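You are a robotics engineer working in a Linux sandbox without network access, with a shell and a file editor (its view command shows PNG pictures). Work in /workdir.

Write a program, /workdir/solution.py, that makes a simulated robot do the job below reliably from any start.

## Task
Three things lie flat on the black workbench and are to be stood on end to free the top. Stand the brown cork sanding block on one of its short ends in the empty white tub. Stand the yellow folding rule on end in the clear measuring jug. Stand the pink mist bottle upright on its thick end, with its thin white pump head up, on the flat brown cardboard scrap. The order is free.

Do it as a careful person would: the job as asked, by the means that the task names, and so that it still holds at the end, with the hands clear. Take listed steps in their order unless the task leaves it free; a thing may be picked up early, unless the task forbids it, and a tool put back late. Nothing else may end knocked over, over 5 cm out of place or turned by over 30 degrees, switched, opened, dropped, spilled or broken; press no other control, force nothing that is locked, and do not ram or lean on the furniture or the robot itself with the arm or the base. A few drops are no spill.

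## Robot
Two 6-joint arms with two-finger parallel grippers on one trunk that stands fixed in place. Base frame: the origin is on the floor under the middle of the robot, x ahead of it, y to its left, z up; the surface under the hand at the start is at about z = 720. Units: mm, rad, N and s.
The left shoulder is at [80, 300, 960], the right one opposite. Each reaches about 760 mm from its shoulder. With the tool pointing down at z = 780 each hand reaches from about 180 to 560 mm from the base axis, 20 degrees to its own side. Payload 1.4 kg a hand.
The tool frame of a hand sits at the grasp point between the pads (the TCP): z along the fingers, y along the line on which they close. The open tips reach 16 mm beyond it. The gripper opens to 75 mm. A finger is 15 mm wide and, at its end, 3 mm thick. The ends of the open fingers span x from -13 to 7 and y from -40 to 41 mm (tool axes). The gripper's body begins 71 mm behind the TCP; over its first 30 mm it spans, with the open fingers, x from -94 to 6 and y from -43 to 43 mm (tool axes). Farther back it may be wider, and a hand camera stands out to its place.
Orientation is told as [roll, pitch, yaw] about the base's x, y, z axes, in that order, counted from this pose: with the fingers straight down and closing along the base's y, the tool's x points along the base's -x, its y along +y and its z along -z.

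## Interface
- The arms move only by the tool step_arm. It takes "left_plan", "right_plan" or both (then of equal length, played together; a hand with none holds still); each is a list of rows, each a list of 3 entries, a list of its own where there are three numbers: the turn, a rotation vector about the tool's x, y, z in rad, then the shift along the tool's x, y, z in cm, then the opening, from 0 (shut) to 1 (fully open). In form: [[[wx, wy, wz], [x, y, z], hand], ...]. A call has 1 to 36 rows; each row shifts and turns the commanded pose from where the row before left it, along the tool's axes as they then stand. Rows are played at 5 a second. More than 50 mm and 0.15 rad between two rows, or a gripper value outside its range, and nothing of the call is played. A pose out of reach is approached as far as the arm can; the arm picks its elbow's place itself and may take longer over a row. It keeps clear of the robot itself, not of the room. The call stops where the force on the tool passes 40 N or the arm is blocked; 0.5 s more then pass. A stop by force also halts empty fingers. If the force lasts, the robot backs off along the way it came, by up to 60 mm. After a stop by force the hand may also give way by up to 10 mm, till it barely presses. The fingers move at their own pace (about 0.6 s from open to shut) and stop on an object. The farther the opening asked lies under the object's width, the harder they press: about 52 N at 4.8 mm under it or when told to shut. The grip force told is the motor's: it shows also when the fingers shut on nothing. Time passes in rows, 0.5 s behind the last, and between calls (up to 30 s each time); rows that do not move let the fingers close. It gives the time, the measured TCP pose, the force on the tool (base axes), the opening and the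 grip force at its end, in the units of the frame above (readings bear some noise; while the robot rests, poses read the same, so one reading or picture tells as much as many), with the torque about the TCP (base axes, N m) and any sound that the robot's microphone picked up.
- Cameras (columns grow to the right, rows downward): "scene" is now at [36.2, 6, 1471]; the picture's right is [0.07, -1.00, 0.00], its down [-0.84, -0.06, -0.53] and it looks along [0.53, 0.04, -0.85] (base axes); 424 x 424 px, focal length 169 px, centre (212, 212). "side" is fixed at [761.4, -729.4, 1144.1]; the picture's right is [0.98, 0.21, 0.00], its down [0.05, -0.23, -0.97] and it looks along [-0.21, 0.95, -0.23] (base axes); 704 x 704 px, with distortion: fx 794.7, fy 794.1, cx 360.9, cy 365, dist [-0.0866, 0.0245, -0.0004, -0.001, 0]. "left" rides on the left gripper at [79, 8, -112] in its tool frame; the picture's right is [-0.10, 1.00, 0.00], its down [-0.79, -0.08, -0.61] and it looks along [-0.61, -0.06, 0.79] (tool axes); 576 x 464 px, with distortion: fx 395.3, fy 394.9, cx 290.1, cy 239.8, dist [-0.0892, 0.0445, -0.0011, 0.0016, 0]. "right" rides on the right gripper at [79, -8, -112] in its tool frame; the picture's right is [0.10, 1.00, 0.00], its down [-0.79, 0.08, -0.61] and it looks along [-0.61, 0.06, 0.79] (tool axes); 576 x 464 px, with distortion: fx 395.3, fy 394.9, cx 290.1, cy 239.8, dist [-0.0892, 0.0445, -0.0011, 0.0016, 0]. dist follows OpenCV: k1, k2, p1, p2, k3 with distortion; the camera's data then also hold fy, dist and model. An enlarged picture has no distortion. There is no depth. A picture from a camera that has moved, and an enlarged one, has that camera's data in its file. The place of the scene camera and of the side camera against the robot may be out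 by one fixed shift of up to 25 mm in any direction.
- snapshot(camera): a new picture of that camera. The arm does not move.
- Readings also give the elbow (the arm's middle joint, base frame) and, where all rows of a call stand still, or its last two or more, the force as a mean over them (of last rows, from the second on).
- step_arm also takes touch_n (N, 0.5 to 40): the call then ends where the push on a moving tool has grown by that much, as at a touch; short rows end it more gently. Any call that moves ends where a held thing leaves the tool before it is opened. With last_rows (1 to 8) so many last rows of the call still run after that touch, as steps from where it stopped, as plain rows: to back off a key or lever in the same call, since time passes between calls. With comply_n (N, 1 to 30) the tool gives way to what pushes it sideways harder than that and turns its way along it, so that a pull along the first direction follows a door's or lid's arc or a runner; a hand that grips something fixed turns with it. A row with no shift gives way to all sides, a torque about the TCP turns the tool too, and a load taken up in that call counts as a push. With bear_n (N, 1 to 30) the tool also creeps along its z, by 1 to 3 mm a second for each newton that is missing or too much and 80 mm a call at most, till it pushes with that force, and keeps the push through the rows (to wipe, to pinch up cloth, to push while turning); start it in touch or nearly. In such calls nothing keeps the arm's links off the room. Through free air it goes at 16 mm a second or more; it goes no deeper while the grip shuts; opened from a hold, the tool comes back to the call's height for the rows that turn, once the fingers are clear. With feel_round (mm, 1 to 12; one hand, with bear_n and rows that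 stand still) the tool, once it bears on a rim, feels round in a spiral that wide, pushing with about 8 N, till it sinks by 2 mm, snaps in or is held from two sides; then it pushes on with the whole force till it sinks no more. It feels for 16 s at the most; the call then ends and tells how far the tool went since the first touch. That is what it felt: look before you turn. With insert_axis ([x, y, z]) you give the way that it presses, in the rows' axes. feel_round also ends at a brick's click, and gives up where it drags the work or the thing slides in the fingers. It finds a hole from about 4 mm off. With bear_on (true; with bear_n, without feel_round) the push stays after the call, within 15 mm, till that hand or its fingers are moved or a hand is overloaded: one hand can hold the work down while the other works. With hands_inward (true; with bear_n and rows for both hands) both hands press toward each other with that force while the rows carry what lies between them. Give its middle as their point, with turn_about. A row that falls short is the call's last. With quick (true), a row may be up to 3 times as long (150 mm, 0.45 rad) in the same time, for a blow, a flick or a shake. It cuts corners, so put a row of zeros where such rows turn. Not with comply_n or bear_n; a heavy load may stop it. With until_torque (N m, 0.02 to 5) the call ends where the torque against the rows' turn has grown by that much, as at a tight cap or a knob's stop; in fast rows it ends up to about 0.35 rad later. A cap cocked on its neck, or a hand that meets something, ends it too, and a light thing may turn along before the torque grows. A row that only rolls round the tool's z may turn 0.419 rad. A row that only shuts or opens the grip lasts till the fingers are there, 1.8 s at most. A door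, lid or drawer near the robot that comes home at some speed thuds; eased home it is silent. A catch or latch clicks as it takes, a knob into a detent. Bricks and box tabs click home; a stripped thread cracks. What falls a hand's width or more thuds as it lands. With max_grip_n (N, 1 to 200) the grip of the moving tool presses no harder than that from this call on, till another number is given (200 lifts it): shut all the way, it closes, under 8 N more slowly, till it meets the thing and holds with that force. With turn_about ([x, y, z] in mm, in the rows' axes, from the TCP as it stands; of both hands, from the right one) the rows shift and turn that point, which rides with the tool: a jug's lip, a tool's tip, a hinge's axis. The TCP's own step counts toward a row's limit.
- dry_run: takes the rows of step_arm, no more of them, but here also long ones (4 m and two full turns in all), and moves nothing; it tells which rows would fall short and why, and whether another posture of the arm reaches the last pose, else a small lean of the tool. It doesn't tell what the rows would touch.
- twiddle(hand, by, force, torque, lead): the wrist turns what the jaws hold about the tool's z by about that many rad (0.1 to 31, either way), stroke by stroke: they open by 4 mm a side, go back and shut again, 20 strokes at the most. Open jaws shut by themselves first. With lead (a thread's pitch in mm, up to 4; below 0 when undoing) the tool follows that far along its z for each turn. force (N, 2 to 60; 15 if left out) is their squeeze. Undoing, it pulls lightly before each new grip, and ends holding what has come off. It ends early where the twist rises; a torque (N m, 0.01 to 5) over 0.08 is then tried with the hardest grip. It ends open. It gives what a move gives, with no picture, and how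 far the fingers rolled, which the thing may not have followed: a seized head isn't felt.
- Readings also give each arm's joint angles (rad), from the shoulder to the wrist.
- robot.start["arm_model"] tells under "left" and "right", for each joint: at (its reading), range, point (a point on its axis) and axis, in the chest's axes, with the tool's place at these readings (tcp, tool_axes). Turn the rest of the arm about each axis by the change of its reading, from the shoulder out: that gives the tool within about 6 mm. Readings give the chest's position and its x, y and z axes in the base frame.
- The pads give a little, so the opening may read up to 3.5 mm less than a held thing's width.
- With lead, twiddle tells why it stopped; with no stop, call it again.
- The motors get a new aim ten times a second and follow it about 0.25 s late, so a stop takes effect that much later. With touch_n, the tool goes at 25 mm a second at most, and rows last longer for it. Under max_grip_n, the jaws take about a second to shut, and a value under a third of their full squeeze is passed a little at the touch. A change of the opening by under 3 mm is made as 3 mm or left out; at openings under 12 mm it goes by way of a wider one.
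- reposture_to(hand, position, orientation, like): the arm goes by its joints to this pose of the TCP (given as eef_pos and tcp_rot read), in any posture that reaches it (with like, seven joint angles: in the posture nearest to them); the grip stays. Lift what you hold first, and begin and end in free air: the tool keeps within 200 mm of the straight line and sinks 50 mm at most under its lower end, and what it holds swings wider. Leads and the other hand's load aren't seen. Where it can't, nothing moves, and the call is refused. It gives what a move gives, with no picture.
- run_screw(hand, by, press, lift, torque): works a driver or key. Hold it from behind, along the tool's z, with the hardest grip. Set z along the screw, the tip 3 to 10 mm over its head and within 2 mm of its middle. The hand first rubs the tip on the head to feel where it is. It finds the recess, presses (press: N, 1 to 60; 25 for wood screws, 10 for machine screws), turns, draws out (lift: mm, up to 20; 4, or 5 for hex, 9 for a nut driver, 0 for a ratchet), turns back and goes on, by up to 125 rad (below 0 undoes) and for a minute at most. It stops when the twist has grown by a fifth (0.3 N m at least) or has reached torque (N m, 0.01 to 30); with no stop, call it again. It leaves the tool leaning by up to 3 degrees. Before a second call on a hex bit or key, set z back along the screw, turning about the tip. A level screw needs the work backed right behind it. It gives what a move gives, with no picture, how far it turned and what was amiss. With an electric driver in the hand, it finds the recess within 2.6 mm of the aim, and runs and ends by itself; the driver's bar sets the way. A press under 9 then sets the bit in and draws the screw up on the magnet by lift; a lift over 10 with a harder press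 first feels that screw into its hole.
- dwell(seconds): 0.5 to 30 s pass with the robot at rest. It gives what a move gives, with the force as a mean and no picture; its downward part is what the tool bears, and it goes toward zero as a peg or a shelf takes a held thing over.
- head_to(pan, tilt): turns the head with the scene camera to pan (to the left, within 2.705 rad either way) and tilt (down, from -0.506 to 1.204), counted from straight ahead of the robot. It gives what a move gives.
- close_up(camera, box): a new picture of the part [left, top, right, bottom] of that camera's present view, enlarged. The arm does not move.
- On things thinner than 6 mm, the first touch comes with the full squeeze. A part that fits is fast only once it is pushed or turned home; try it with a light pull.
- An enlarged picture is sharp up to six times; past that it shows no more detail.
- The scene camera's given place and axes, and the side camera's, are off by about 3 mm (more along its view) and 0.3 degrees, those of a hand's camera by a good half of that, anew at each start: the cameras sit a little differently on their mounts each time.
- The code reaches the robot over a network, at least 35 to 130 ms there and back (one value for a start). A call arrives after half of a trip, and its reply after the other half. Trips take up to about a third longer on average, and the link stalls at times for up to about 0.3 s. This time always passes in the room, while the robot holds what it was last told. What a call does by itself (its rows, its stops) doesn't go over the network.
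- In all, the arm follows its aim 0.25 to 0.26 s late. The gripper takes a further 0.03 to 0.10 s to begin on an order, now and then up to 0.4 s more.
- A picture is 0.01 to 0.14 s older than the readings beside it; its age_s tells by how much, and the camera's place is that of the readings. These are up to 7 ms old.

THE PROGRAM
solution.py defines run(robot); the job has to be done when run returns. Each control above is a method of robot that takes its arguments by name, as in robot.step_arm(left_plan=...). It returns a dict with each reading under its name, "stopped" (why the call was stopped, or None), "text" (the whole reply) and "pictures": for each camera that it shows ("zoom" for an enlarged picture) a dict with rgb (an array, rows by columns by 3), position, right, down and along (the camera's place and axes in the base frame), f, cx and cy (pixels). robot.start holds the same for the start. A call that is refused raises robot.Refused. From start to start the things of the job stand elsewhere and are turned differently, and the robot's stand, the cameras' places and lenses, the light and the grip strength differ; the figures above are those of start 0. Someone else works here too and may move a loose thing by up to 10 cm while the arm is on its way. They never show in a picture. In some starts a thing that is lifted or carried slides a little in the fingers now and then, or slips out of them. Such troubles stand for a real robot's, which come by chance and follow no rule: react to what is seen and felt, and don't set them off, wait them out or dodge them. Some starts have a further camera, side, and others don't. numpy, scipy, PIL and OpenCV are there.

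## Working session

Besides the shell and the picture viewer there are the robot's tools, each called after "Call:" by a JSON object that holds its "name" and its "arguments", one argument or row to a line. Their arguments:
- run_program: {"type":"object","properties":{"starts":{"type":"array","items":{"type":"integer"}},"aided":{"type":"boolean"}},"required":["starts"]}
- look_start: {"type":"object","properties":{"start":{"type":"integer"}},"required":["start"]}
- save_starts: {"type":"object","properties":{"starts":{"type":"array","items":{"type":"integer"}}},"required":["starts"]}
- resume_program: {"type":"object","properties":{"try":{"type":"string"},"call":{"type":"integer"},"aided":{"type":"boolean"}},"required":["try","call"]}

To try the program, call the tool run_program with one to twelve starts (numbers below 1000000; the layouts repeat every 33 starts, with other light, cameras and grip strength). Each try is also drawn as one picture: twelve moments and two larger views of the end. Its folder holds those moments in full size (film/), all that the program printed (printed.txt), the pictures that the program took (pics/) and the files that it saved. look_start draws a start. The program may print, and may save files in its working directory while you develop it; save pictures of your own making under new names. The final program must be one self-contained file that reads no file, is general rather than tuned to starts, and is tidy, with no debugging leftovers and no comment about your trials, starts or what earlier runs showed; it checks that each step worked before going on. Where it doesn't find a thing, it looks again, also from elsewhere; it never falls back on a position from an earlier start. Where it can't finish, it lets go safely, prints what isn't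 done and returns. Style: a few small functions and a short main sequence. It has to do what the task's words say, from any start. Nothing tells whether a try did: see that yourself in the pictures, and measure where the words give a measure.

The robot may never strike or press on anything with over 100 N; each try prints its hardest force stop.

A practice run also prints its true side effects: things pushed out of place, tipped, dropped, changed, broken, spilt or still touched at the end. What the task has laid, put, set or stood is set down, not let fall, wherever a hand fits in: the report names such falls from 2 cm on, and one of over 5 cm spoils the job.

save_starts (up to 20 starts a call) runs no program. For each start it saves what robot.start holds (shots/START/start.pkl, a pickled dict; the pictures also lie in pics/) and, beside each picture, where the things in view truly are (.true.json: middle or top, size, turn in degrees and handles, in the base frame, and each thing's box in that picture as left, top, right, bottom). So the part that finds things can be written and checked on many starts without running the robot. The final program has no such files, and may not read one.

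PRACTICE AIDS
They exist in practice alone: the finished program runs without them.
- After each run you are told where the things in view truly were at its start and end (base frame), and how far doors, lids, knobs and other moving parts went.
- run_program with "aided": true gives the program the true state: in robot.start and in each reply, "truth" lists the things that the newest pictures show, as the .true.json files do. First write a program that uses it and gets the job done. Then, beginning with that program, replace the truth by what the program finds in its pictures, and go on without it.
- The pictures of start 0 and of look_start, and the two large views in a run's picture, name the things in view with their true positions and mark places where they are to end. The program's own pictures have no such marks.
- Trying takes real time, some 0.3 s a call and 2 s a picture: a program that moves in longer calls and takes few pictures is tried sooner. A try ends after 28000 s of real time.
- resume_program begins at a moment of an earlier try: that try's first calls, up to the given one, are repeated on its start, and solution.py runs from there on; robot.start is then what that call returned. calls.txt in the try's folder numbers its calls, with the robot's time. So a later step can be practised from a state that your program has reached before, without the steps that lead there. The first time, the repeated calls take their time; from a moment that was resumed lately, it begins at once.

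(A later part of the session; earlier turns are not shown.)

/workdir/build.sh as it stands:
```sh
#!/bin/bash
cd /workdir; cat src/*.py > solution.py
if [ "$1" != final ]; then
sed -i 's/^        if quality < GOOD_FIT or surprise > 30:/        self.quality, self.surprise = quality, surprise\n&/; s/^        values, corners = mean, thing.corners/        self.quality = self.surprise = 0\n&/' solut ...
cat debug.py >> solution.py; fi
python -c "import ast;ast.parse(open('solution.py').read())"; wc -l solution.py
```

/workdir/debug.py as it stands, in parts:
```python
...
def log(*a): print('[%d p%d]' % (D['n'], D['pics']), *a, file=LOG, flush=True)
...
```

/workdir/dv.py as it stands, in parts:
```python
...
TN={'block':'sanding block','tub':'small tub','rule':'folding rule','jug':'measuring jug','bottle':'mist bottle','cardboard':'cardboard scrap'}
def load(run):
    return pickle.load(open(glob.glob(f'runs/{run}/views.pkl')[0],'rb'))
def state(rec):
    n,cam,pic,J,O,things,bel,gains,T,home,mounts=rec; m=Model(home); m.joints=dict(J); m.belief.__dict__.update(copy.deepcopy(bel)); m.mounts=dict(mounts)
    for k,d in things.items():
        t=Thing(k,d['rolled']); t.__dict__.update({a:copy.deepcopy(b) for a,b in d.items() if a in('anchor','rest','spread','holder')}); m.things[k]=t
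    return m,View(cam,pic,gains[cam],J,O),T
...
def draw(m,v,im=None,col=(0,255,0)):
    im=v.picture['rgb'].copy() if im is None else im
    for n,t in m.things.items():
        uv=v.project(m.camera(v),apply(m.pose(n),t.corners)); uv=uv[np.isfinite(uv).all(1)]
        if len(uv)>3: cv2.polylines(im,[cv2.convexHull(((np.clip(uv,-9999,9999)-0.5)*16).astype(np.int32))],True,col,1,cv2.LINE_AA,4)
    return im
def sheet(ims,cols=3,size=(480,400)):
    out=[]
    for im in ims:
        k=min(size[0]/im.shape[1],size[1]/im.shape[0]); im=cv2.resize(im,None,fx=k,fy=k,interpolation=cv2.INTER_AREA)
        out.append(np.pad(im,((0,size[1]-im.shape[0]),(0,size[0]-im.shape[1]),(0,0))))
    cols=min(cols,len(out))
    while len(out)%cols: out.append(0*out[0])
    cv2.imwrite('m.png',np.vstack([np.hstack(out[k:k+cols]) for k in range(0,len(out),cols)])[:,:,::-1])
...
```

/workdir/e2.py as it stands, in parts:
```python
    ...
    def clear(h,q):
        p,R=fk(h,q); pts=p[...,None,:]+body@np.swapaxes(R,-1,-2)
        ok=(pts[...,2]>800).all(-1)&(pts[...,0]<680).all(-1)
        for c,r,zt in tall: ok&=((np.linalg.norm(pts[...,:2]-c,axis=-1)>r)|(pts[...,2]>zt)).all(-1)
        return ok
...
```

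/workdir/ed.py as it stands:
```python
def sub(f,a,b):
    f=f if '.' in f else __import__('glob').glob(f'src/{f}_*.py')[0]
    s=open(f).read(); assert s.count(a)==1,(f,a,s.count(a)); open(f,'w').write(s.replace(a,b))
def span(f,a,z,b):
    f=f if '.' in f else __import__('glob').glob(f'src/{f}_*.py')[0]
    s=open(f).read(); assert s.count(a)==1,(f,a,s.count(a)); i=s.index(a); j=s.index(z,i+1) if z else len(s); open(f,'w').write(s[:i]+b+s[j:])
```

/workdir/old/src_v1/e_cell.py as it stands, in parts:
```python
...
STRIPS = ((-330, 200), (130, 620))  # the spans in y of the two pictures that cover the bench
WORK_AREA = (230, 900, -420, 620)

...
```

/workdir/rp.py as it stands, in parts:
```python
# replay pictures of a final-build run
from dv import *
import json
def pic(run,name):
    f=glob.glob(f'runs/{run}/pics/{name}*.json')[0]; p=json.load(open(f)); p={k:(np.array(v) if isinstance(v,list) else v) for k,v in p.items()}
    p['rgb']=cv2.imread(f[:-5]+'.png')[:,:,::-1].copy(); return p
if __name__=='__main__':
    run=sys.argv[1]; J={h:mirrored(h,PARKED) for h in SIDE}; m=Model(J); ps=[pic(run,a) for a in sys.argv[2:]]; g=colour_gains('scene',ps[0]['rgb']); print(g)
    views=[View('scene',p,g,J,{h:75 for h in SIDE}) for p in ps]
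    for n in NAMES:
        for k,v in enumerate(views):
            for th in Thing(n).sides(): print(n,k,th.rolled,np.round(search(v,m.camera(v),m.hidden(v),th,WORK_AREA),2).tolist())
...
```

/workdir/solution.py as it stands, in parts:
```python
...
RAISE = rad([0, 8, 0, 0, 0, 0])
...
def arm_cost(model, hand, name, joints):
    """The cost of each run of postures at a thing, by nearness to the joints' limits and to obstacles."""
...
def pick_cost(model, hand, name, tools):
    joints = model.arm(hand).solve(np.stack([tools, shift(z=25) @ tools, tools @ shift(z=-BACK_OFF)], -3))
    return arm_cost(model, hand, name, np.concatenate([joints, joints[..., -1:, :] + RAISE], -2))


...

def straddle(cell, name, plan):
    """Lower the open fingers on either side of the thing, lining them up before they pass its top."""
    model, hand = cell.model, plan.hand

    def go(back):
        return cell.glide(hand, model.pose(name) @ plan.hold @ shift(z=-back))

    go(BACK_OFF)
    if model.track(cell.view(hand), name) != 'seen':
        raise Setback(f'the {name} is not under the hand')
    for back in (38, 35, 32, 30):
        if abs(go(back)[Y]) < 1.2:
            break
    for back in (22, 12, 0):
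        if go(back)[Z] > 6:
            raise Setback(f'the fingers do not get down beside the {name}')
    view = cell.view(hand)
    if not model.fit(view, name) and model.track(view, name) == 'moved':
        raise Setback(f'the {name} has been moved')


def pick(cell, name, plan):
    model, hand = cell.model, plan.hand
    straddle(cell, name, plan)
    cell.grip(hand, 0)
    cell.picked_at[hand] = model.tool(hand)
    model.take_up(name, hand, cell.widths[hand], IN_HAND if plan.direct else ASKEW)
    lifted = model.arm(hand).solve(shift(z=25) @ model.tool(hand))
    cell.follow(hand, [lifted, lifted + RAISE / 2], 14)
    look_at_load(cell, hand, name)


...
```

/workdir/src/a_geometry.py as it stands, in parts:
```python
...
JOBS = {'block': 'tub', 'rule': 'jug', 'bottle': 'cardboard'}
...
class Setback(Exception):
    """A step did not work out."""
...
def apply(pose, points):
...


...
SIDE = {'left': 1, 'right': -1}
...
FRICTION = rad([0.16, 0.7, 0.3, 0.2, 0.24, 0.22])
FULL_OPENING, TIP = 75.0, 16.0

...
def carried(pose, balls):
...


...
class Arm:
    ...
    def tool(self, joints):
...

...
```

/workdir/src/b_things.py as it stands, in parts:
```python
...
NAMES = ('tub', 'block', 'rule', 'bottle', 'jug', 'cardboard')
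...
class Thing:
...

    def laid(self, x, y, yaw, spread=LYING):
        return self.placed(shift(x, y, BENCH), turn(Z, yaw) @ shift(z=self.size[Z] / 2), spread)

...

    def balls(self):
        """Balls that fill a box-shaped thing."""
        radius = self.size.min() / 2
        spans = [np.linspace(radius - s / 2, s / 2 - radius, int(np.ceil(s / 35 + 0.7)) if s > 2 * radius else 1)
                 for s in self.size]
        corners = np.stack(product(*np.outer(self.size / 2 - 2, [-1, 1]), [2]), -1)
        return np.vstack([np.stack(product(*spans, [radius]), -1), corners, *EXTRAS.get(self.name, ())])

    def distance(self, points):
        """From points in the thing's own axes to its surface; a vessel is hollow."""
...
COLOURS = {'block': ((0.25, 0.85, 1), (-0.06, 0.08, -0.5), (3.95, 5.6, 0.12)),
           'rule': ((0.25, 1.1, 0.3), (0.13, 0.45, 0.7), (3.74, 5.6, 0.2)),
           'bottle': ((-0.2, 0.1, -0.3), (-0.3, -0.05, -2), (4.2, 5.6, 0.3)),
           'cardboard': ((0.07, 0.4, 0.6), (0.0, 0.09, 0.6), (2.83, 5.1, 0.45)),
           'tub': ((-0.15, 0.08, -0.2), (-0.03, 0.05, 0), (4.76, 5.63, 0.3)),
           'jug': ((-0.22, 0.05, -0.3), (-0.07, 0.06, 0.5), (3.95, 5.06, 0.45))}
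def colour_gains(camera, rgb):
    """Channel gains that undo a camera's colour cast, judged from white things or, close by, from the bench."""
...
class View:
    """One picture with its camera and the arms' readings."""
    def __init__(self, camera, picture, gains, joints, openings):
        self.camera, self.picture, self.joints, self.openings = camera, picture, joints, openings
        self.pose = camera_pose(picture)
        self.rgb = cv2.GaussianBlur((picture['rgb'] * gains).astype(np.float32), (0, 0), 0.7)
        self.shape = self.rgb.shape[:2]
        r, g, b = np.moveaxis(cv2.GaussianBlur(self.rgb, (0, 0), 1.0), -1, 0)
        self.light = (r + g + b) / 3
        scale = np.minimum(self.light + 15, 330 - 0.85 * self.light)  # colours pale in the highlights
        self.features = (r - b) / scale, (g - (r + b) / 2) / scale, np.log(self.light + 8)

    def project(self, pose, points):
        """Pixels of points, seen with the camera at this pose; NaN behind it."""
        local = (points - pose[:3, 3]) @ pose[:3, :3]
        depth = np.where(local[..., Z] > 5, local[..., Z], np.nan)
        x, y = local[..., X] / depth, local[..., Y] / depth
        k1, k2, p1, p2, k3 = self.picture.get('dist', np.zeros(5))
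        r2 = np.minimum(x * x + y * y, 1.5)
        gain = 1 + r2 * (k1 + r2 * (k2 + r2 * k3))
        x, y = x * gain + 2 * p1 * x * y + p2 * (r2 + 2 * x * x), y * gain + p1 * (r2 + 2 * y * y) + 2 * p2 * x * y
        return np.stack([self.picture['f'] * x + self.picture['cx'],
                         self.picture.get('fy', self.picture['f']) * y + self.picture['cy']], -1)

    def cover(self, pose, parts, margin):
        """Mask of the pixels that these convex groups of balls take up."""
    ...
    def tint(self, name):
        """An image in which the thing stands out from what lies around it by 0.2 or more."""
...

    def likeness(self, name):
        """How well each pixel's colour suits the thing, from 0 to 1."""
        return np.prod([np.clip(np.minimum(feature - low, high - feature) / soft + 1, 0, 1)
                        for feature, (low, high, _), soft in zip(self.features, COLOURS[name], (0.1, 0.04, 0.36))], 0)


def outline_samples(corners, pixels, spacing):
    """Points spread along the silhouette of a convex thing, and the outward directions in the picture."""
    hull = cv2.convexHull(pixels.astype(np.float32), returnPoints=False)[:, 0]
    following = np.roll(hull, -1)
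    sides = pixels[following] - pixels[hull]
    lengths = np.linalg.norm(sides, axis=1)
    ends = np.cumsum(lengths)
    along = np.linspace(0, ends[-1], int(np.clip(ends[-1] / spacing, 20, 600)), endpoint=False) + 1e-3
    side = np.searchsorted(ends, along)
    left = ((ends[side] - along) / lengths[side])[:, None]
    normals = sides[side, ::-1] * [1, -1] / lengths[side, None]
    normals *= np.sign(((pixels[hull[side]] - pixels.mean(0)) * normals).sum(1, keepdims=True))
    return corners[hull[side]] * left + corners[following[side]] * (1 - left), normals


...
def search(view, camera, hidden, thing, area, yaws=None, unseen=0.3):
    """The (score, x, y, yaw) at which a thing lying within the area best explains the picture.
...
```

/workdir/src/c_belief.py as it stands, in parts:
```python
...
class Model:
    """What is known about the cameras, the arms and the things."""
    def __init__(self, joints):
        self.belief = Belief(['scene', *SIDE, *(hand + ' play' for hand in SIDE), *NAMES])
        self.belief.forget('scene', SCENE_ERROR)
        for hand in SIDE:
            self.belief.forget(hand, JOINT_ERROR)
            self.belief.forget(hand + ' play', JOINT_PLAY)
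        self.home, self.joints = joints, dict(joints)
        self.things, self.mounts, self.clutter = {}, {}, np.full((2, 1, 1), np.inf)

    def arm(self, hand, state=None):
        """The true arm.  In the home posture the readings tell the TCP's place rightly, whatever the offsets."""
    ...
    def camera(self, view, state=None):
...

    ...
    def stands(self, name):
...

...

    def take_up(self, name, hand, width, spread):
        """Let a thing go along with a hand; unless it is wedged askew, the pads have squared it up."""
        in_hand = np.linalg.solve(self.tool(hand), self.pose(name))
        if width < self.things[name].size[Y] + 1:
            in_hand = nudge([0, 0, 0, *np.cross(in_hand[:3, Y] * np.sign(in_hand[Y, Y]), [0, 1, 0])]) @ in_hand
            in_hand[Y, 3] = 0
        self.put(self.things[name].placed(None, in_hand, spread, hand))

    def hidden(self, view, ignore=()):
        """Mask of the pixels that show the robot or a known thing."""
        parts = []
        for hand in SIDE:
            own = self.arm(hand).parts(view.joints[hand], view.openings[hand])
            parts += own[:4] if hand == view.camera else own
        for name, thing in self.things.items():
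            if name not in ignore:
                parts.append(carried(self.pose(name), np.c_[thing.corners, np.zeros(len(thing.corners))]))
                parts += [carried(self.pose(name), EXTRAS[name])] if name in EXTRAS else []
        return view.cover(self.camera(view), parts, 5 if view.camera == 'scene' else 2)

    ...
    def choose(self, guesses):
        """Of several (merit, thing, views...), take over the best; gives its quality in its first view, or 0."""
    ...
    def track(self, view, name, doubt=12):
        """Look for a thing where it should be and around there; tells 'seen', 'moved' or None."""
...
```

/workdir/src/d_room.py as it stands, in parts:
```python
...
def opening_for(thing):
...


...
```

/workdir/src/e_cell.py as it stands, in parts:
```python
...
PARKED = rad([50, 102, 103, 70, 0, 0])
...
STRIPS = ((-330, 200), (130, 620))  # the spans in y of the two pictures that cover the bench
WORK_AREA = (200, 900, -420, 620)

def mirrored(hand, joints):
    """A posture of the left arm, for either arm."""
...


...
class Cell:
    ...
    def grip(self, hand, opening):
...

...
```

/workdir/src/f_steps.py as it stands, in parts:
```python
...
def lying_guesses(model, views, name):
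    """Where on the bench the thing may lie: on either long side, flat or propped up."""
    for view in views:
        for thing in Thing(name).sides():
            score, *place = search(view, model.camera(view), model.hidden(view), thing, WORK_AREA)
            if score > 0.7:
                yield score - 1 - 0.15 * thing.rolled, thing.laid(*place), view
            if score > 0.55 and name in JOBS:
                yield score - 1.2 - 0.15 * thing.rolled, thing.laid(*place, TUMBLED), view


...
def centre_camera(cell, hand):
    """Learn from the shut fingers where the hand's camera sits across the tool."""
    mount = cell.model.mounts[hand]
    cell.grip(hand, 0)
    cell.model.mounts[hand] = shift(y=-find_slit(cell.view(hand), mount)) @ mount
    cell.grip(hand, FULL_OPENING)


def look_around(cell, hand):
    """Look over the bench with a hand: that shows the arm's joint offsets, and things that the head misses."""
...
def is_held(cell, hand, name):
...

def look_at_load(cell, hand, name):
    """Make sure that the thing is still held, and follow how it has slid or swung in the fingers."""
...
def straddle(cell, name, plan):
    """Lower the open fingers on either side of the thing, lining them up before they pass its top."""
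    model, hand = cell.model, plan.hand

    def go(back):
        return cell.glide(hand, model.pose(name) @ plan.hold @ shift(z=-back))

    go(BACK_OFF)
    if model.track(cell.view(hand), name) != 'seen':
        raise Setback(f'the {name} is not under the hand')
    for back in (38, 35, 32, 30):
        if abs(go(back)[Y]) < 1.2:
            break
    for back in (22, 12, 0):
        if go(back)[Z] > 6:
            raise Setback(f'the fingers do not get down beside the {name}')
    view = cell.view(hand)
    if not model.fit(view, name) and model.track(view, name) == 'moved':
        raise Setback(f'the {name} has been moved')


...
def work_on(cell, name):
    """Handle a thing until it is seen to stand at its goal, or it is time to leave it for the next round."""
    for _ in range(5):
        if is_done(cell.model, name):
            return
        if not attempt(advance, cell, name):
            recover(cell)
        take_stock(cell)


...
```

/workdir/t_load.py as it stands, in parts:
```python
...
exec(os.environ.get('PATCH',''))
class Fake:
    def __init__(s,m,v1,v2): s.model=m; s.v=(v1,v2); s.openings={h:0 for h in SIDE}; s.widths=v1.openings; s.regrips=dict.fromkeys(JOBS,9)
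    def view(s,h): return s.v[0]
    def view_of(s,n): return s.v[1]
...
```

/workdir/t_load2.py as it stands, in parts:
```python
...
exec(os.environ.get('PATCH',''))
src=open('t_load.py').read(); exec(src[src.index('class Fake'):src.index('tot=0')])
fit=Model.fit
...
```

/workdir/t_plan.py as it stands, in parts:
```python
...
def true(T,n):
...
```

```bash
cd /workdir && cat > pv.py <<'E'
import cv2,glob,sys
from dv import sheet
ims=[]
for a in sys.argv[2:]:
    f=glob.glob(f'runs/{sys.argv[1]}/pics/{a}*.png')[0]; im=cv2.imread(f)[:,:,::-1].copy(); cv2.putText(im,f.split('/')[-1][:-4],(5,20),0,0.6,(255,0,0),2); ims.append(im)
sheet(ims,4,(400,340))
E
python pv.py 022_start1003 170 176 177 178 181 183 185 191; python rp.py 022_start1003 176 177 | grep -A5 "^rule 0 F"; python pv.py 022_start1003 170 176 177 178 181 183 185 191
```

```text
rule 0 False [0.69, 565.0, 330.0, 2.27]
rule 0 True [0.69, 570.0, 330.0, 2.34]
rule 1 False [0.92, 565.0, 335.0, 2.21]
rule 1 True [0.99, 575.0, 335.0, 2.21]
-> 0.931367667314855 [569.6 332.  737. ]
bottle 0 False [1.0, 440.0, -10.0, 1.57]
```

View /workdir/m.png

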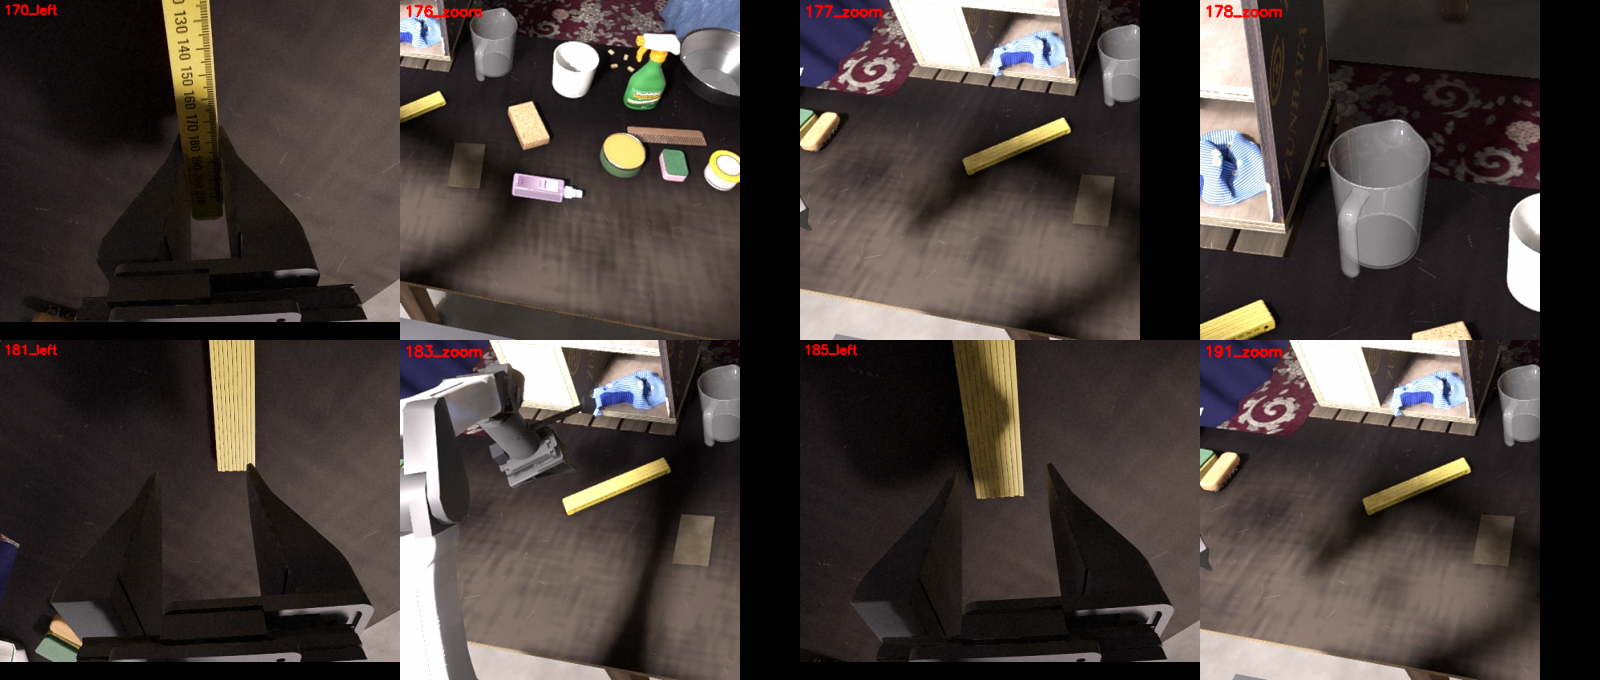

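```bash
cd /workdir && cat > t_c.py <<'E'
from rp import *
g=colour_gains('left',pic('022_start1003','002')['rgb']); print(g.round(3).tolist()); ims=[]
for a,(cx,cy) in (('181',(335,100)),('185',(285,170)),('170',(280,80))):
    p=pic('022_start1003',a); v=View('left',p,g,{},{}); s=np.s_[cy-20:cy+20,cx-15:cx+15]
    print(p['rgb'][s].mean((0,1)),[(round(float(f[s].mean()),3),round(float(f[s].std()),3)) for f in v.features],v.likeness('rule')[s].mean())
    ims+=[p['rgb'].copy(),np.dstack([(v.likeness('rule')*255).astype(np.uint8)]*3),np.dstack([np.clip(255+v.tint('rule')*300,0,255).astype(np.uint8)]*3)]
sheet(ims[:6],3,(400,330))
E
python t_c.py
```

```text
[0.953, 1.021, 1.029]
[214.7 189.8 125.3] [(0.429, 0.017), (0.152, 0.008), (5.214, 0.054)] 0.99937296
[108.8  89.6  48.9] [(0.572, 0.076), (0.151, 0.015), (4.437, 0.351)] 0.9881085
[214.5 189.5 103.7] [(0.589, 0.031), (0.226, 0.018), (5.158, 0.167)] 1.0
```

View /workdir/m.png

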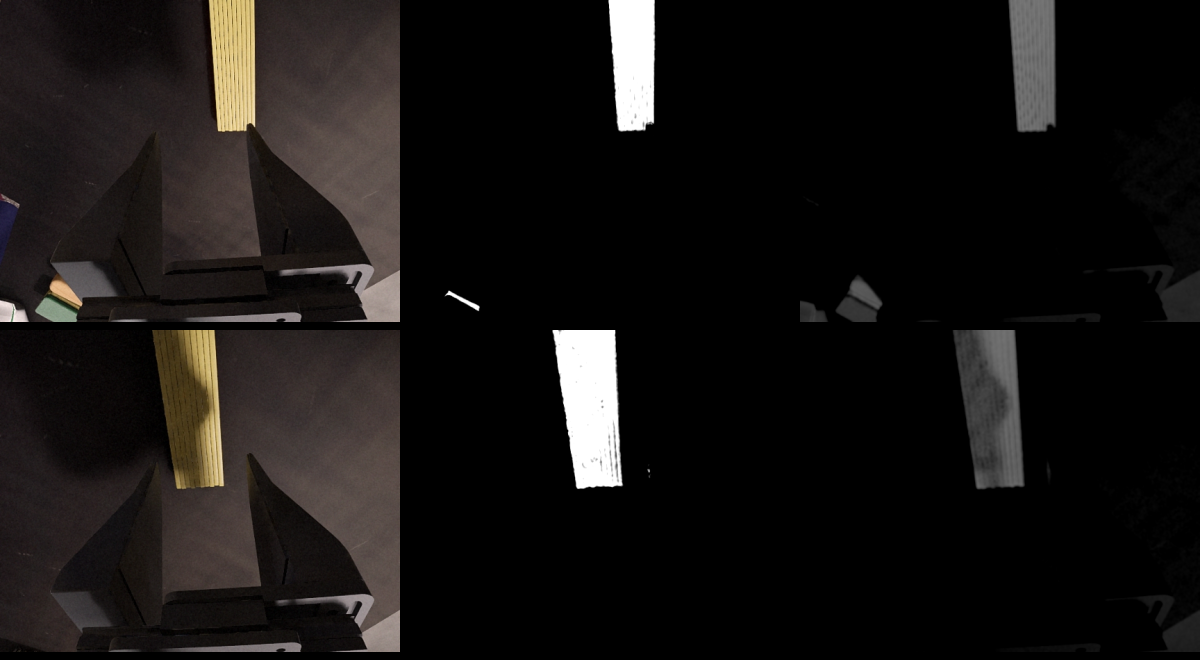

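```bash
cd /workdir && cat > t_ex.py <<'E'
from rp import *
rows=[]
for d in sorted(glob.glob('shots/*'))+sorted(glob.glob('runs/0[12]*')):
    f=d+'/pics/000_scene'
    if not glob.glob(f+'.png'): continue
    n=int(d.split('start')[-1].split('/')[-1])
    if any(r[0]==n for r in rows): continue
    T={t['name']:t for t in (lambda j:j if isinstance(j,list) else j.get('things',j))(json.load(open(f'shots/{n%33}/pics/000_scene.true.json')))}
    p=json.load(open(f+'.json')); p={k:(np.array(v) if isinstance(v,list) else v) for k,v in p.items()}; p['rgb']=cv2.imread(f+'.png')[:,:,::-1].copy()
    v=View('scene',p,np.ones(3),{},{})
    if 'sanding block' not in T: continue
    uv=v.project(v.pose,np.array([T['sanding block']['centre']])+[0,0,15])[0].round().astype(int)
    w=cv2.blur(p['rgb'].astype(np.float32),(3,3))[uv[1]-4:uv[1]+5,uv[0]-4:uv[0]+5].reshape(-1,3); w=w[(w[:,0]-w[:,2]).argsort()[-10:]].mean(0)
    rows.append((n,w))
rows.sort(key=lambda r:r[1][0]); print(len(rows))
for n,w in rows[:6]+rows[6:-14:12]+rows[-14:]: print(n,w.round())
E
python t_ex.py
```

```text
104
31 [44. 31. 18.]
130 [60. 44. 27.]
2011 [60. 43. 27.]
128 [83. 67. 50.]
2009 [85. 68. 50.]
29 [89. 70. 49.]
100 [101.  78.  56.]
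129 [123.  96.  66.]
3 [144. 109.  77.]
2001 [158. 122.  88.]
26 [165. 126.  93.]
14 [171. 141. 111.]
5 [180. 138. 102.]
4 [189. 151. 109.]
1007 [190. 156. 111.]
106 [190. 150. 110.]
1004 [191. 147. 108.]
1008 [192. 147. 103.]
7 [192. 160. 120.]
122 [192. 153. 111.]
123 [193. 160. 116.]
113 [193. 158. 122.]
139 [193. 151. 110.]
103 [196. 155. 110.]
12 [197. 160. 116.]
1009 [198. 164. 120.]
25 [204. 149. 103.]
```

```bash
cd /workdir && cat > t_ex.py <<'E'
from rp import *
rows=[]
for d in sorted(glob.glob('runs/01[1-9]*')+glob.glob('runs/02*')):
    n=int(d.split('start')[-1]); run=d[5:]
    if any(r[0]==n for r in rows) or not glob.glob(d+'/pics/*zoom.png'): continue
    T={t['name']:t for t in (lambda j:j if isinstance(j,list) else j.get('things',j))(json.load(open(f'shots/{n%33}/pics/000_scene.true.json')))}
    if 'sanding block' not in T: continue
    out=[]
    for nm in ('000_scene',sorted(glob.glob(d+'/pics/*zoom.png'))[0].split('/')[-1][:-4]):
        p=pic(run,nm); v=View('scene',p,np.ones(3),{},{}); k=4 if nm[:3]=='000' else 10
        uv=v.project(v.pose,np.array([T['sanding block']['centre']])+[0,0,15])[0].round().astype(int)
        w=cv2.blur(p['rgb'].astype(np.float32),(3,3))[uv[1]-k:uv[1]+k+1,uv[0]-k:uv[0]+k+1].reshape(-1,3); w=w[(w[:,0]-w[:,2]).argsort()[-k*k:]].mean(0)
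        out+=[w,p['rgb'].mean()]
    rows.append((n,*out))
rows.sort(key=lambda r:r[3].sum()); print(len(rows))
for n,a,am,b,bm in rows[:6]+rows[6:-12:8]+rows[-12:]: print(n,a.round(),round(am),b.round(),round(bm))
E
python t_ex.py
```

```text
61
136 [160. 124.  91.] 60 [99. 75. 50.] 60
137 [170. 134.  96.] 63 [109.  83.  56.] 62
103 [197. 156. 111.] 70 [112.  83.  54.] 67
1005 [183. 138.  97.] 64 [121.  87.  59.] 63
133 [116.  87.  57.] 63 [133. 101.  67.] 63
114 [177. 139.  99.] 63 [136. 104.  73.] 64
5 [178. 137. 101.] 69 [137. 103.  74.] 66
115 [162. 131. 100.] 63 [179. 147. 112.] 64
134 [96. 72. 48.] 63 [197. 158. 113.] 62
22 [179. 138.  99.] 63 [206. 165. 121.] 62
107 [158. 122.  87.] 59 [206. 172. 130.] 56
21 [153. 119.  90.] 63 [214. 178. 141.] 65
1001 [169. 136. 107.] 68 [210. 179. 147.] 65
1008 [192. 148. 103.] 65 [226. 180. 131.] 62
1007 [189. 155. 110.] 66 [218. 187. 138.] 64
126 [182. 145. 104.] 65 [220. 184. 140.] 63
139 [193. 151. 110.] 66 [227. 183. 140.] 63
6 [122.  95.  69.] 67 [221. 185. 146.] 64
20 [183. 151. 111.] 64 [219. 189. 146.] 66
108 [175. 141. 110.] 71 [222. 187. 149.] 72
117 [164. 125.  92.] 65 [229. 191. 146.] 68
106 [189. 150. 109.] 67 [229. 192. 147.] 67
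119 [182. 146. 108.] 70 [230. 193. 150.] 67
1003 [184. 141. 103.] 83 [252. 228. 174.] 83
```

```bash
cd /workdir && cp -r src old/src_v2d && python - <<'E'
from ed import *
span('b','    def likeness(self, name):','\n\n\ndef outline_samples','''    def likeness(self, name):
        """How well each pixel's colour suits the thing, from 0 to 1."""
        return np.prod([np.clip(np.minimum(feature - low, high + excess - feature) / soft + 1, 0, 1)
                        for feature, (low, high, _), excess, soft
                        in zip(self.features, COLOURS[name], (0, self.false_green, 0), (0.1, 0.04, 0.36))], 0)''')
sub('b','''(g - (r + b) / 2) / scale, np.log(self.light + 8)
''','''(g - (r + b) / 2) / scale, np.log(self.light + 8)
        clipped = cv2.GaussianBlur((picture['rgb'][..., 0] > 245).astype(np.float32), (0, 0), 1.5)
        self.false_green = np.minimum(2 * clipped, 1) * self.features[0] / 2  # warm things where red is overexposed
''')
sub('b','''    def laid(self''','''    def laid(self''')
sub('c','''        self.things, self.mounts, self.clutter = {}, {}, np.full((2, 1, 1), np.inf)
''','''        self.things, self.mounts, self.clutter = {}, {}, np.full((2, 1, 1), np.inf)
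        self.mistakes = []  # (thing, pose) that a hand has not found to be so
''')
sub('c','''    def take_up(self''','''    def refute(self, name):
        pose = self.pose(name)
        self.mistakes.append((self.things.pop(name), pose))

    def take_up(self''')
sub('c','''carried(self.pose(name), np.c_[thing.corners, np.zeros(len(thing.corners))]))''','''thing.hull(self.pose(name)))''')
sub('b','''    def balls(self):''','''    def hull(self, pose):
        """The corners as balls of no size."""
        return carried(pose, np.c_[self.corners, np.zeros(len(self.corners))])

    def balls(self):''')
sub('f','''            score, *place = search(view, model.camera(view), model.hidden(view), thing, WORK_AREA)
''','''            wrong = [thing.hull(pose) for other, pose in model.mistakes
                     if view.camera == 'scene' and (other.name, other.rolled) == (name, thing.rolled)]
            hidden = model.hidden(view) + view.cover(model.camera(view), wrong, 5)
            score, *place = search(view, model.camera(view), hidden, thing, WORK_AREA)
''')
sub('f','''    if model.track(cell.view(hand), name) != 'seen':
        raise Setback(f'the {name} is not under the hand')
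''','''    news = model.track(cell.view(hand), name)
    if not news:
        model.refute(name)
    if news != 'seen':
        raise Setback(f'the {name} is not under the hand')
''')
sub('f','''    cell.grip(hand, 0)
    cell.picked_at''','''    cell.grip(hand, 0)
    if not is_held(cell, hand, name):
        cell.grip(hand, opening_for(model.things[name]))
        model.refute(name)
        raise Setback(f'the fingers have not closed on the {name}')
    cell.picked_at''')
sub('f','''leave it for the next round."""
''','''leave it for the next round."""
    cell.model.mistakes.clear()
''')
sub('e','WORK_AREA = (200,','WORK_AREA = (230,')
sub('a','FULL_OPENING, TIP = 75.0, 16.0','FULL_OPENING = 75.0')
E
cat > t_expo.py <<'E'
from rp import *
import os
exec(os.environ.get('PATCH',''))
part,of=map(int,sys.argv[1].split('/')); gains=[float(a) for a in sys.argv[2].split(',')]; seen=set()
runs=[]
for d in sorted(sum((glob.glob(f'runs/{a}*') for a in sys.argv[3:]),[]),reverse=True):
    n=int(d.split('start')[-1])
    if n not in seen: seen.add(n); runs.append((n,d))
for n,d in runs[part::of]:
    T={t['name']:t for f in ('scene','side','left','right') for x in glob.glob(f'shots/{n%33}/pics/000_{f}.true.json') for t in (lambda j:j if isinstance(j,list) else j.get('things',j))(json.load(open(x)))}
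    Z_=[f.split('/')[-1][:-4] for f in sorted(glob.glob(d+'/pics/*zoom.png'))[:2]]
    for k in gains:
        ps=[pic(d[5:],a) for a in Z_]
        for p in ps: p['rgb']=np.clip(p['rgb']*k,0,255).round().astype(np.uint8)
        J={h:mirrored(h,PARKED) for h in SIDE}; m=Model(J); g=colour_gains('scene',ps[0]['rgb']); views=[View('scene',p,g,J,{h:75 for h in SIDE}) for p in ps]; line=''
        for name in NAMES:
            G=list(lying_guesses(m,views,name)); q=m.choose(G); t=T.get(TN[name])
            if not q: line+=' %s:MISS'%name; continue
            e=np.linalg.norm(m.pose(name)[:2,3]-t['centre'][:2]) if t else -1
            sc=max(g_[0] for g_ in G)+1
            if e>48 or m.things[name].rolled: line+=' %s:WRONG(e%.0f q%.2f s%.2f %s)'%(name,e,q,sc,'rolled'*m.things[name].rolled)
            elif sc<0.8 or q<0.75: line+=' %s:weak(q%.2f s%.2f)'%(name,q,sc)
        print(n,k,round(ps[0]['rgb'].mean()),line,flush=True)
E
for p in 0 1; do (OMP_NUM_THREADS=1 python t_expo.py $p/2 0.65,1,1.25,1.5 022 021 020 019 > ex$p.txt 2>&1 &) ; done; sleep 575; cat ex0.txt ex1.txt | awk 'NF>3'; cat ex?.txt | wc -l
```

```text
1010 1.5 84  rule:weak(q0.98 s0.77)
1008 0.65 40  cardboard:MISS
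1008 1.25 76  tub:MISS
1008 1.5 88  tub:MISS block:weak(q0.99 s0.76) rule:weak(q0.95 s0.41) bottle:weak(q1.00 s0.40)
1006 0.65 40  jug:weak(q0.92 s0.78)
1006 1.5 88  tub:MISS bottle:weak(q1.00 s0.80)
1004 1.25 79  tub:MISS
1004 1.5 91  tub:MISS bottle:weak(q0.91 s0.42) jug:weak(q0.90 s0.77)
1002 1.25 79  tub:MISS
1002 1.5 92  tub:MISS bottle:MISS jug:weak(q0.85 s0.77)
141 1.5 89  tub:MISS
139 1.25 77  tub:MISS
139 1.5 89  tub:MISS block:WRONG(e24 q0.71 s0.20 rolled) bottle:weak(q0.98 s0.75)
133 1.5 90  tub:weak(q1.00 s0.72) bottle:weak(q0.99 s0.74)
128 1.25 78  tub:weak(q0.99 s0.72)
128 1.5 91  tub:MISS rule:weak(q0.98 s0.74) bottle:MISS
137 0.65 40  block:weak(q1.00 s0.76) rule:weak(q1.00 s0.79) jug:weak(q0.78 s0.74)
137 1.5 89  jug:weak(q0.79 s0.76)
126 1.5 89  bottle:weak(q1.00 s0.45)
116 1.5 88  block:WRONG(e209 q0.87 s0.44 rolled) bottle:weak(q1.00 s0.73) cardboard:MISS
135 1.5 89  tub:MISS bottle:MISS
132 1.25 73  tub:MISS
132 1.5 85  tub:MISS bottle:weak(q1.00 s0.41)
1009 0.65 44  jug:weak(q0.88 s0.80)
1009 1.5 95  bottle:weak(q0.97 s0.39) jug:weak(q0.88 s0.80)
1007 1.5 91  block:weak(q0.99 s0.49) bottle:weak(q1.00 s0.79)
1005 0.65 41  rule:weak(q1.00 s0.77)
1005 1.25 77  tub:MISS bottle:weak(q1.00 s0.79)
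1005 1.5 89  tub:MISS bottle:MISS
1003 1.25 100  block:MISS
1003 1.5 116  tub:MISS block:MISS rule:MISS bottle:MISS jug:MISS
1001 0.65 42  rule:weak(q0.98 s0.77)
1001 1.5 92  bottle:WRONG(e639 q0.71 s0.36 )
140 1.5 80  tub:MISS
136 1.25 74  tub:weak(q1.00 s0.76)
136 1.5 85  bottle:weak(q1.00 s0.72)
130 0.65 39  rule:weak(q1.00 s0.71)
129 0.65 40  jug:weak(q1.00 s0.77)
125 0.65 42  block:weak(q0.97 s0.71)
125 1.5 93  tub:weak(q1.00 s0.80)
178 0.65 40  jug:weak(q0.93 s0.78)
178 1.5 90  jug:weak(q0.93 s0.80)
138 1.5 88  bottle:weak(q1.00 s0.79)
124
```

```bash
cd /workdir && pkill -f t_expo.py; python - <<'E'
from ed import *
sub('b','''        self.rgb = cv2.GaussianBlur((picture['rgb'] * gains).astype(np.float32), (0, 0), 0.7)
''','''        balanced = np.minimum(picture['rgb'] * gains, 255 * min(gains))  # overexposed white stays white
        self.rgb = cv2.GaussianBlur(balanced.astype(np.float32), (0, 0), 0.7)
''')
span('b','        clipped = cv2.Gauss','\n    def project','''        self.glare = np.clip((self.rgb / min(gains) - 235) / 12, 0, 1)  # how far each channel is overexposed
''')
span('b','    def likeness(self, name):','\n\n\ndef outline_samples','''    def likeness(self, name):
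        """How well each pixel's colour suits the thing, from 0 to 1."""
        false_green = self.glare[..., 0] * self.features[0] / 2  # of warm things whose red is overexposed
        suits = [np.clip(np.minimum(feature - low, high + excess - feature) / soft + 1, 0, 1)
                 for feature, (low, high, _), excess, soft
                 in zip(self.features, COLOURS[name], (0, false_green, 0), (0.1, 0.04, 0.36))]
        return np.maximum(suits[0] * suits[1], 0.6 * self.glare[..., 1]) * suits[2]''')
s=open('t_expo.py').read()
s=s.replace("for n,d in runs[part::of]:","if os.environ.get('ONLY'): runs=[r for r in runs if str(r[0]) in os.environ['ONLY'].split()]\nfor n,d in runs[part::of]:")
open('t_expo.py','w').write(s)
E
export ONLY="1008 1006 1004 1002 139 128 126 116 135 132 1009 1007 1005 1003 1001 140"; for p in 0 1; do OMP_NUM_THREADS=1 python t_expo.py $p/2 1.25,1.5 022 021 020 019 > ex$p.txt 2>&1 & done; wait; cat ex0.txt ex1.txt | awk 'NF>3'; cat ex?.txt | wc -l
```

```text
1009 1.5 95  jug:weak(q0.88 s0.79)
1007 1.5 91  block:weak(q0.99 s0.50)
1003 1.25 100  block:weak(q0.99 s0.77) jug:weak(q0.89 s0.75)
1003 1.5 116  block:MISS rule:weak(q1.00 s0.56) bottle:weak(q0.94 s0.73) jug:MISS
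139 1.5 89  block:weak(q0.99 s0.78)
126 1.5 89  block:weak(q0.99 s0.75)
1008 1.5 88  rule:weak(q0.93 s0.43)
1004 1.5 91  jug:weak(q0.88 s0.76)
1002 1.5 92  jug:weak(q0.85 s0.77)
128 1.5 91  rule:weak(q0.98 s0.72)
116 1.5 88  block:weak(q0.99 s0.71)
32
```

```bash
cd /workdir && python - <<'E'
from ed import *
sub('b','0.6 * self.glare[..., 1]','self.glare[..., 1] / 2')
E
cat > t_expo2.py <<'E'
from dv import *
import os
exec(os.environ.get('PATCH',''))
src=open('t_load.py').read(); exec(src[src.index('class Fake'):src.index('tot=0')])
part,of=map(int,sys.argv[1].split('/')); gains=[float(a) for a in sys.argv[2].split(',')]
def lit(rec,k):
    rec=list(rec); rec[2]=dict(rec[2]); rec[2]['rgb']=np.clip(rec[2]['rgb']*k,0,255).round().astype(np.uint8); return rec
N=0
for run in sorted(sum((glob.glob(f'runs/{a}*') for a in sys.argv[3:]),[]))[part::of]:
    try: V=load(run[5:])
    except Exception: continue
    done=set()
    for i in range(8,len(V)-1):
        h=V[i][1]
        if h=='scene': continue
        m,v,T=state(V[i]); held=[n for n,t in m.things.items() if t.holder]
        if not held:
            near=[n for n in JOBS if n in m.things and not m.stands(n) and 15<m.things[n].distance(apply(np.linalg.inv(m.pose(n)),m.tool(h)[None,:3,3]))[0]<45]
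            if not near or ('t',near[0]) in done: continue
            n=near[0]; done.add(('t',n)); out=[]
            for k in gains:
                m,v,T=state(lit(V[i],k)); r=m.track(v,n); e=np.linalg.norm((m.pose(n)[:3,3]-T[TN[n]]['centre'])[:2]); out.append((r,round(m.quality,2) if hasattr(m,'quality') else 0,round(e,1)))
            N+=1
            if any(r!='seen' or q<0.7 or e>6 for r,q,e in out): print(run[5:],i+1,'track',n,round(V[i][2]['rgb'].mean()),[(r,float(q),float(e)) for r,q,e in out],flush=True)
        elif m.stands(held[0]) and ('l',held[0]) not in done:
            n=held[0]; done.add(('l',n)); out=[]
            for k in gains:
                m,v,T=state(lit(V[i],k)); v2=state(lit(V[i+1],k))[1]; F=Fake(m,v,v2); F.regrips=dict.fromkeys(JOBS,0)
                try: look_at_load(F,h,n); r='ok'
                except Setback: r='SETBACK'
                out.append((r,float(round(np.linalg.norm(m.pose(n)[:3,3]-T[TN[n]]['centre']),1))))
            N+=1
            if any(r!='ok' or e>12 for r,e in out): print(run[5:],i+1,'load',n,round(V[i][2]['rgb'].mean()),out,flush=True)
print(N)
E
for p in 0 1; do OMP_NUM_THREADS=1 timeout 570 python t_expo2.py $p/2 0.65,1,1.4 021 020 > ex$p.txt 2>&1 & done; wait; cat ex0.txt ex1.txt
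```

```text
020_start124 52 track rule 68 [('seen', 0.94, 2.7), ('seen', 0.89, 2.9), (None, 0.55, 2.9)]
020_start124 72 load rule 49 [('SETBACK', 14.2), ('SETBACK', 14.2), ('SETBACK', 14.1)]
020_start129 21 track block 48 [(None, 0.04, 74.2), ('moved', 0.0, 2.7), ('moved', 0.0, 2.7)]
021_start127 21 track block 67 [(None, 0.0, 95.2), ('moved', 0.0, 2.5), (None, 0.0, 95.2)]
021_start140 21 track block 60 [('moved', 0.0, 4.7), (None, 0.19, 72.8), ('moved', 0.0, 32.9)]
48
020_start123 73 load bottle 77 [('SETBACK', 6.8), ('SETBACK', 6.9), ('SETBACK', 5.1)]
021_start128 21 track block 57 [('moved', 0.0, 2.8), ('moved', 0.0, 2.7), ('moved', 0.0, 2.7)]
42
```

```bash
cd /workdir && cat > t_c.py <<'E'
from dv import *
src=open('t_expo2.py').read(); exec(src[src.index('def lit'):src.index('N=0')])
V=load('020_start124'); ims=[]
for k in (1,1.4):
    m,v,T=state(lit(V[51],k)); print(m.track(v,'rule'))
    ims+=[draw(m,v),np.dstack([(v.likeness('rule')*255).astype(np.uint8)]*3),np.dstack([np.clip(255+v.tint('rule')*300,0,255).astype(np.uint8)]*3)]
sheet(ims,3,(440,360))
E
python t_c.py
```

```text
seen
None
```

View /workdir/m.png

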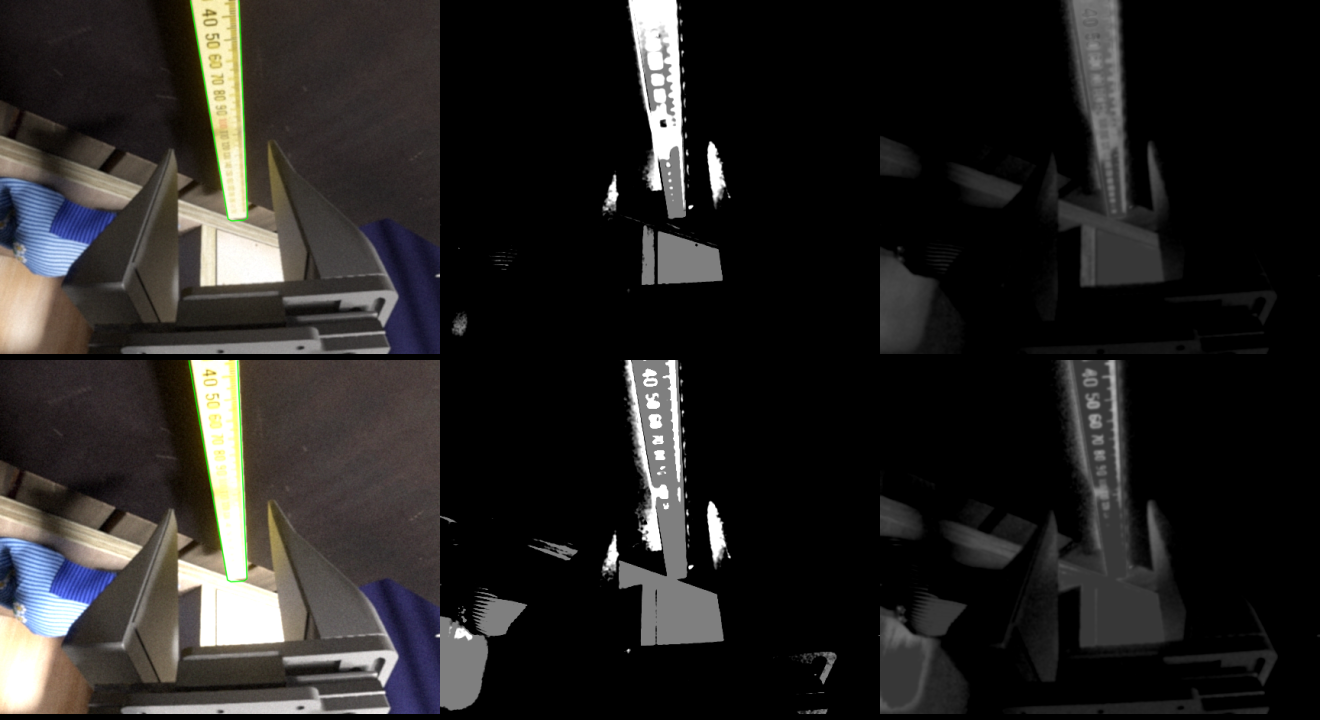

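```bash
cd /workdir && python - <<'E'
from ed import *
sub('c','''        self.mistakes = []  # (thing, pose) that a hand has not found to be so
''','''        self.mistakes = []  # (thing, pose) that a hand has not found to be so
        self.vain_grasps = []  # tool poses that did not lead to a hold
''')
sub('d','''    return arm_cost(model, hand, name, np.concatenate([joints, joints[..., -1:, :] + RAISE], -2))''','''    repeats = sum(np.exp(-(((tools - tool) / [0.5, 0.5, 0.5, 35]) ** 2).sum((-2, -1))) for tool in model.vain_grasps)
    return arm_cost(model, hand, name, np.concatenate([joints, joints[..., -1:, :] + RAISE], -2)) + 0.5 * repeats''')
sub('f','''    straddle(cell, name, plan)
''','''    model.vain_grasps.append(model.pose(name) @ plan.hold)
    straddle(cell, name, plan)
''')
sub('f','''    cell.picked_at[hand] = model.tool(hand)
''','''    model.vain_grasps.pop()
    cell.picked_at[hand] = model.tool(hand)
''')
E
cat > inject2.py <<'E'

# ---- fault injection
_track0 = Model.track
BLIND = {'rule': 6, 'block': 0}
def _trk(self, view, name, *a):
    if view.camera != 'scene' and not a and BLIND.get(name, 0) > 0:
        BLIND[name] -= 1; log('INJECT blind', name); return None
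    return _track0(self, view, name, *a)
Model.track = _trk
_held0 = is_held
WRONG = {'bottle': 1}
def is_held(cell, hand, name):
    if WRONG.get(name): WRONG[name] -= 1; log('INJECT width'); return False
    return _held0(cell, hand, name)
E
./build.sh; cat inject2.py >> solution.py
```

```text
1382 solution.py
```

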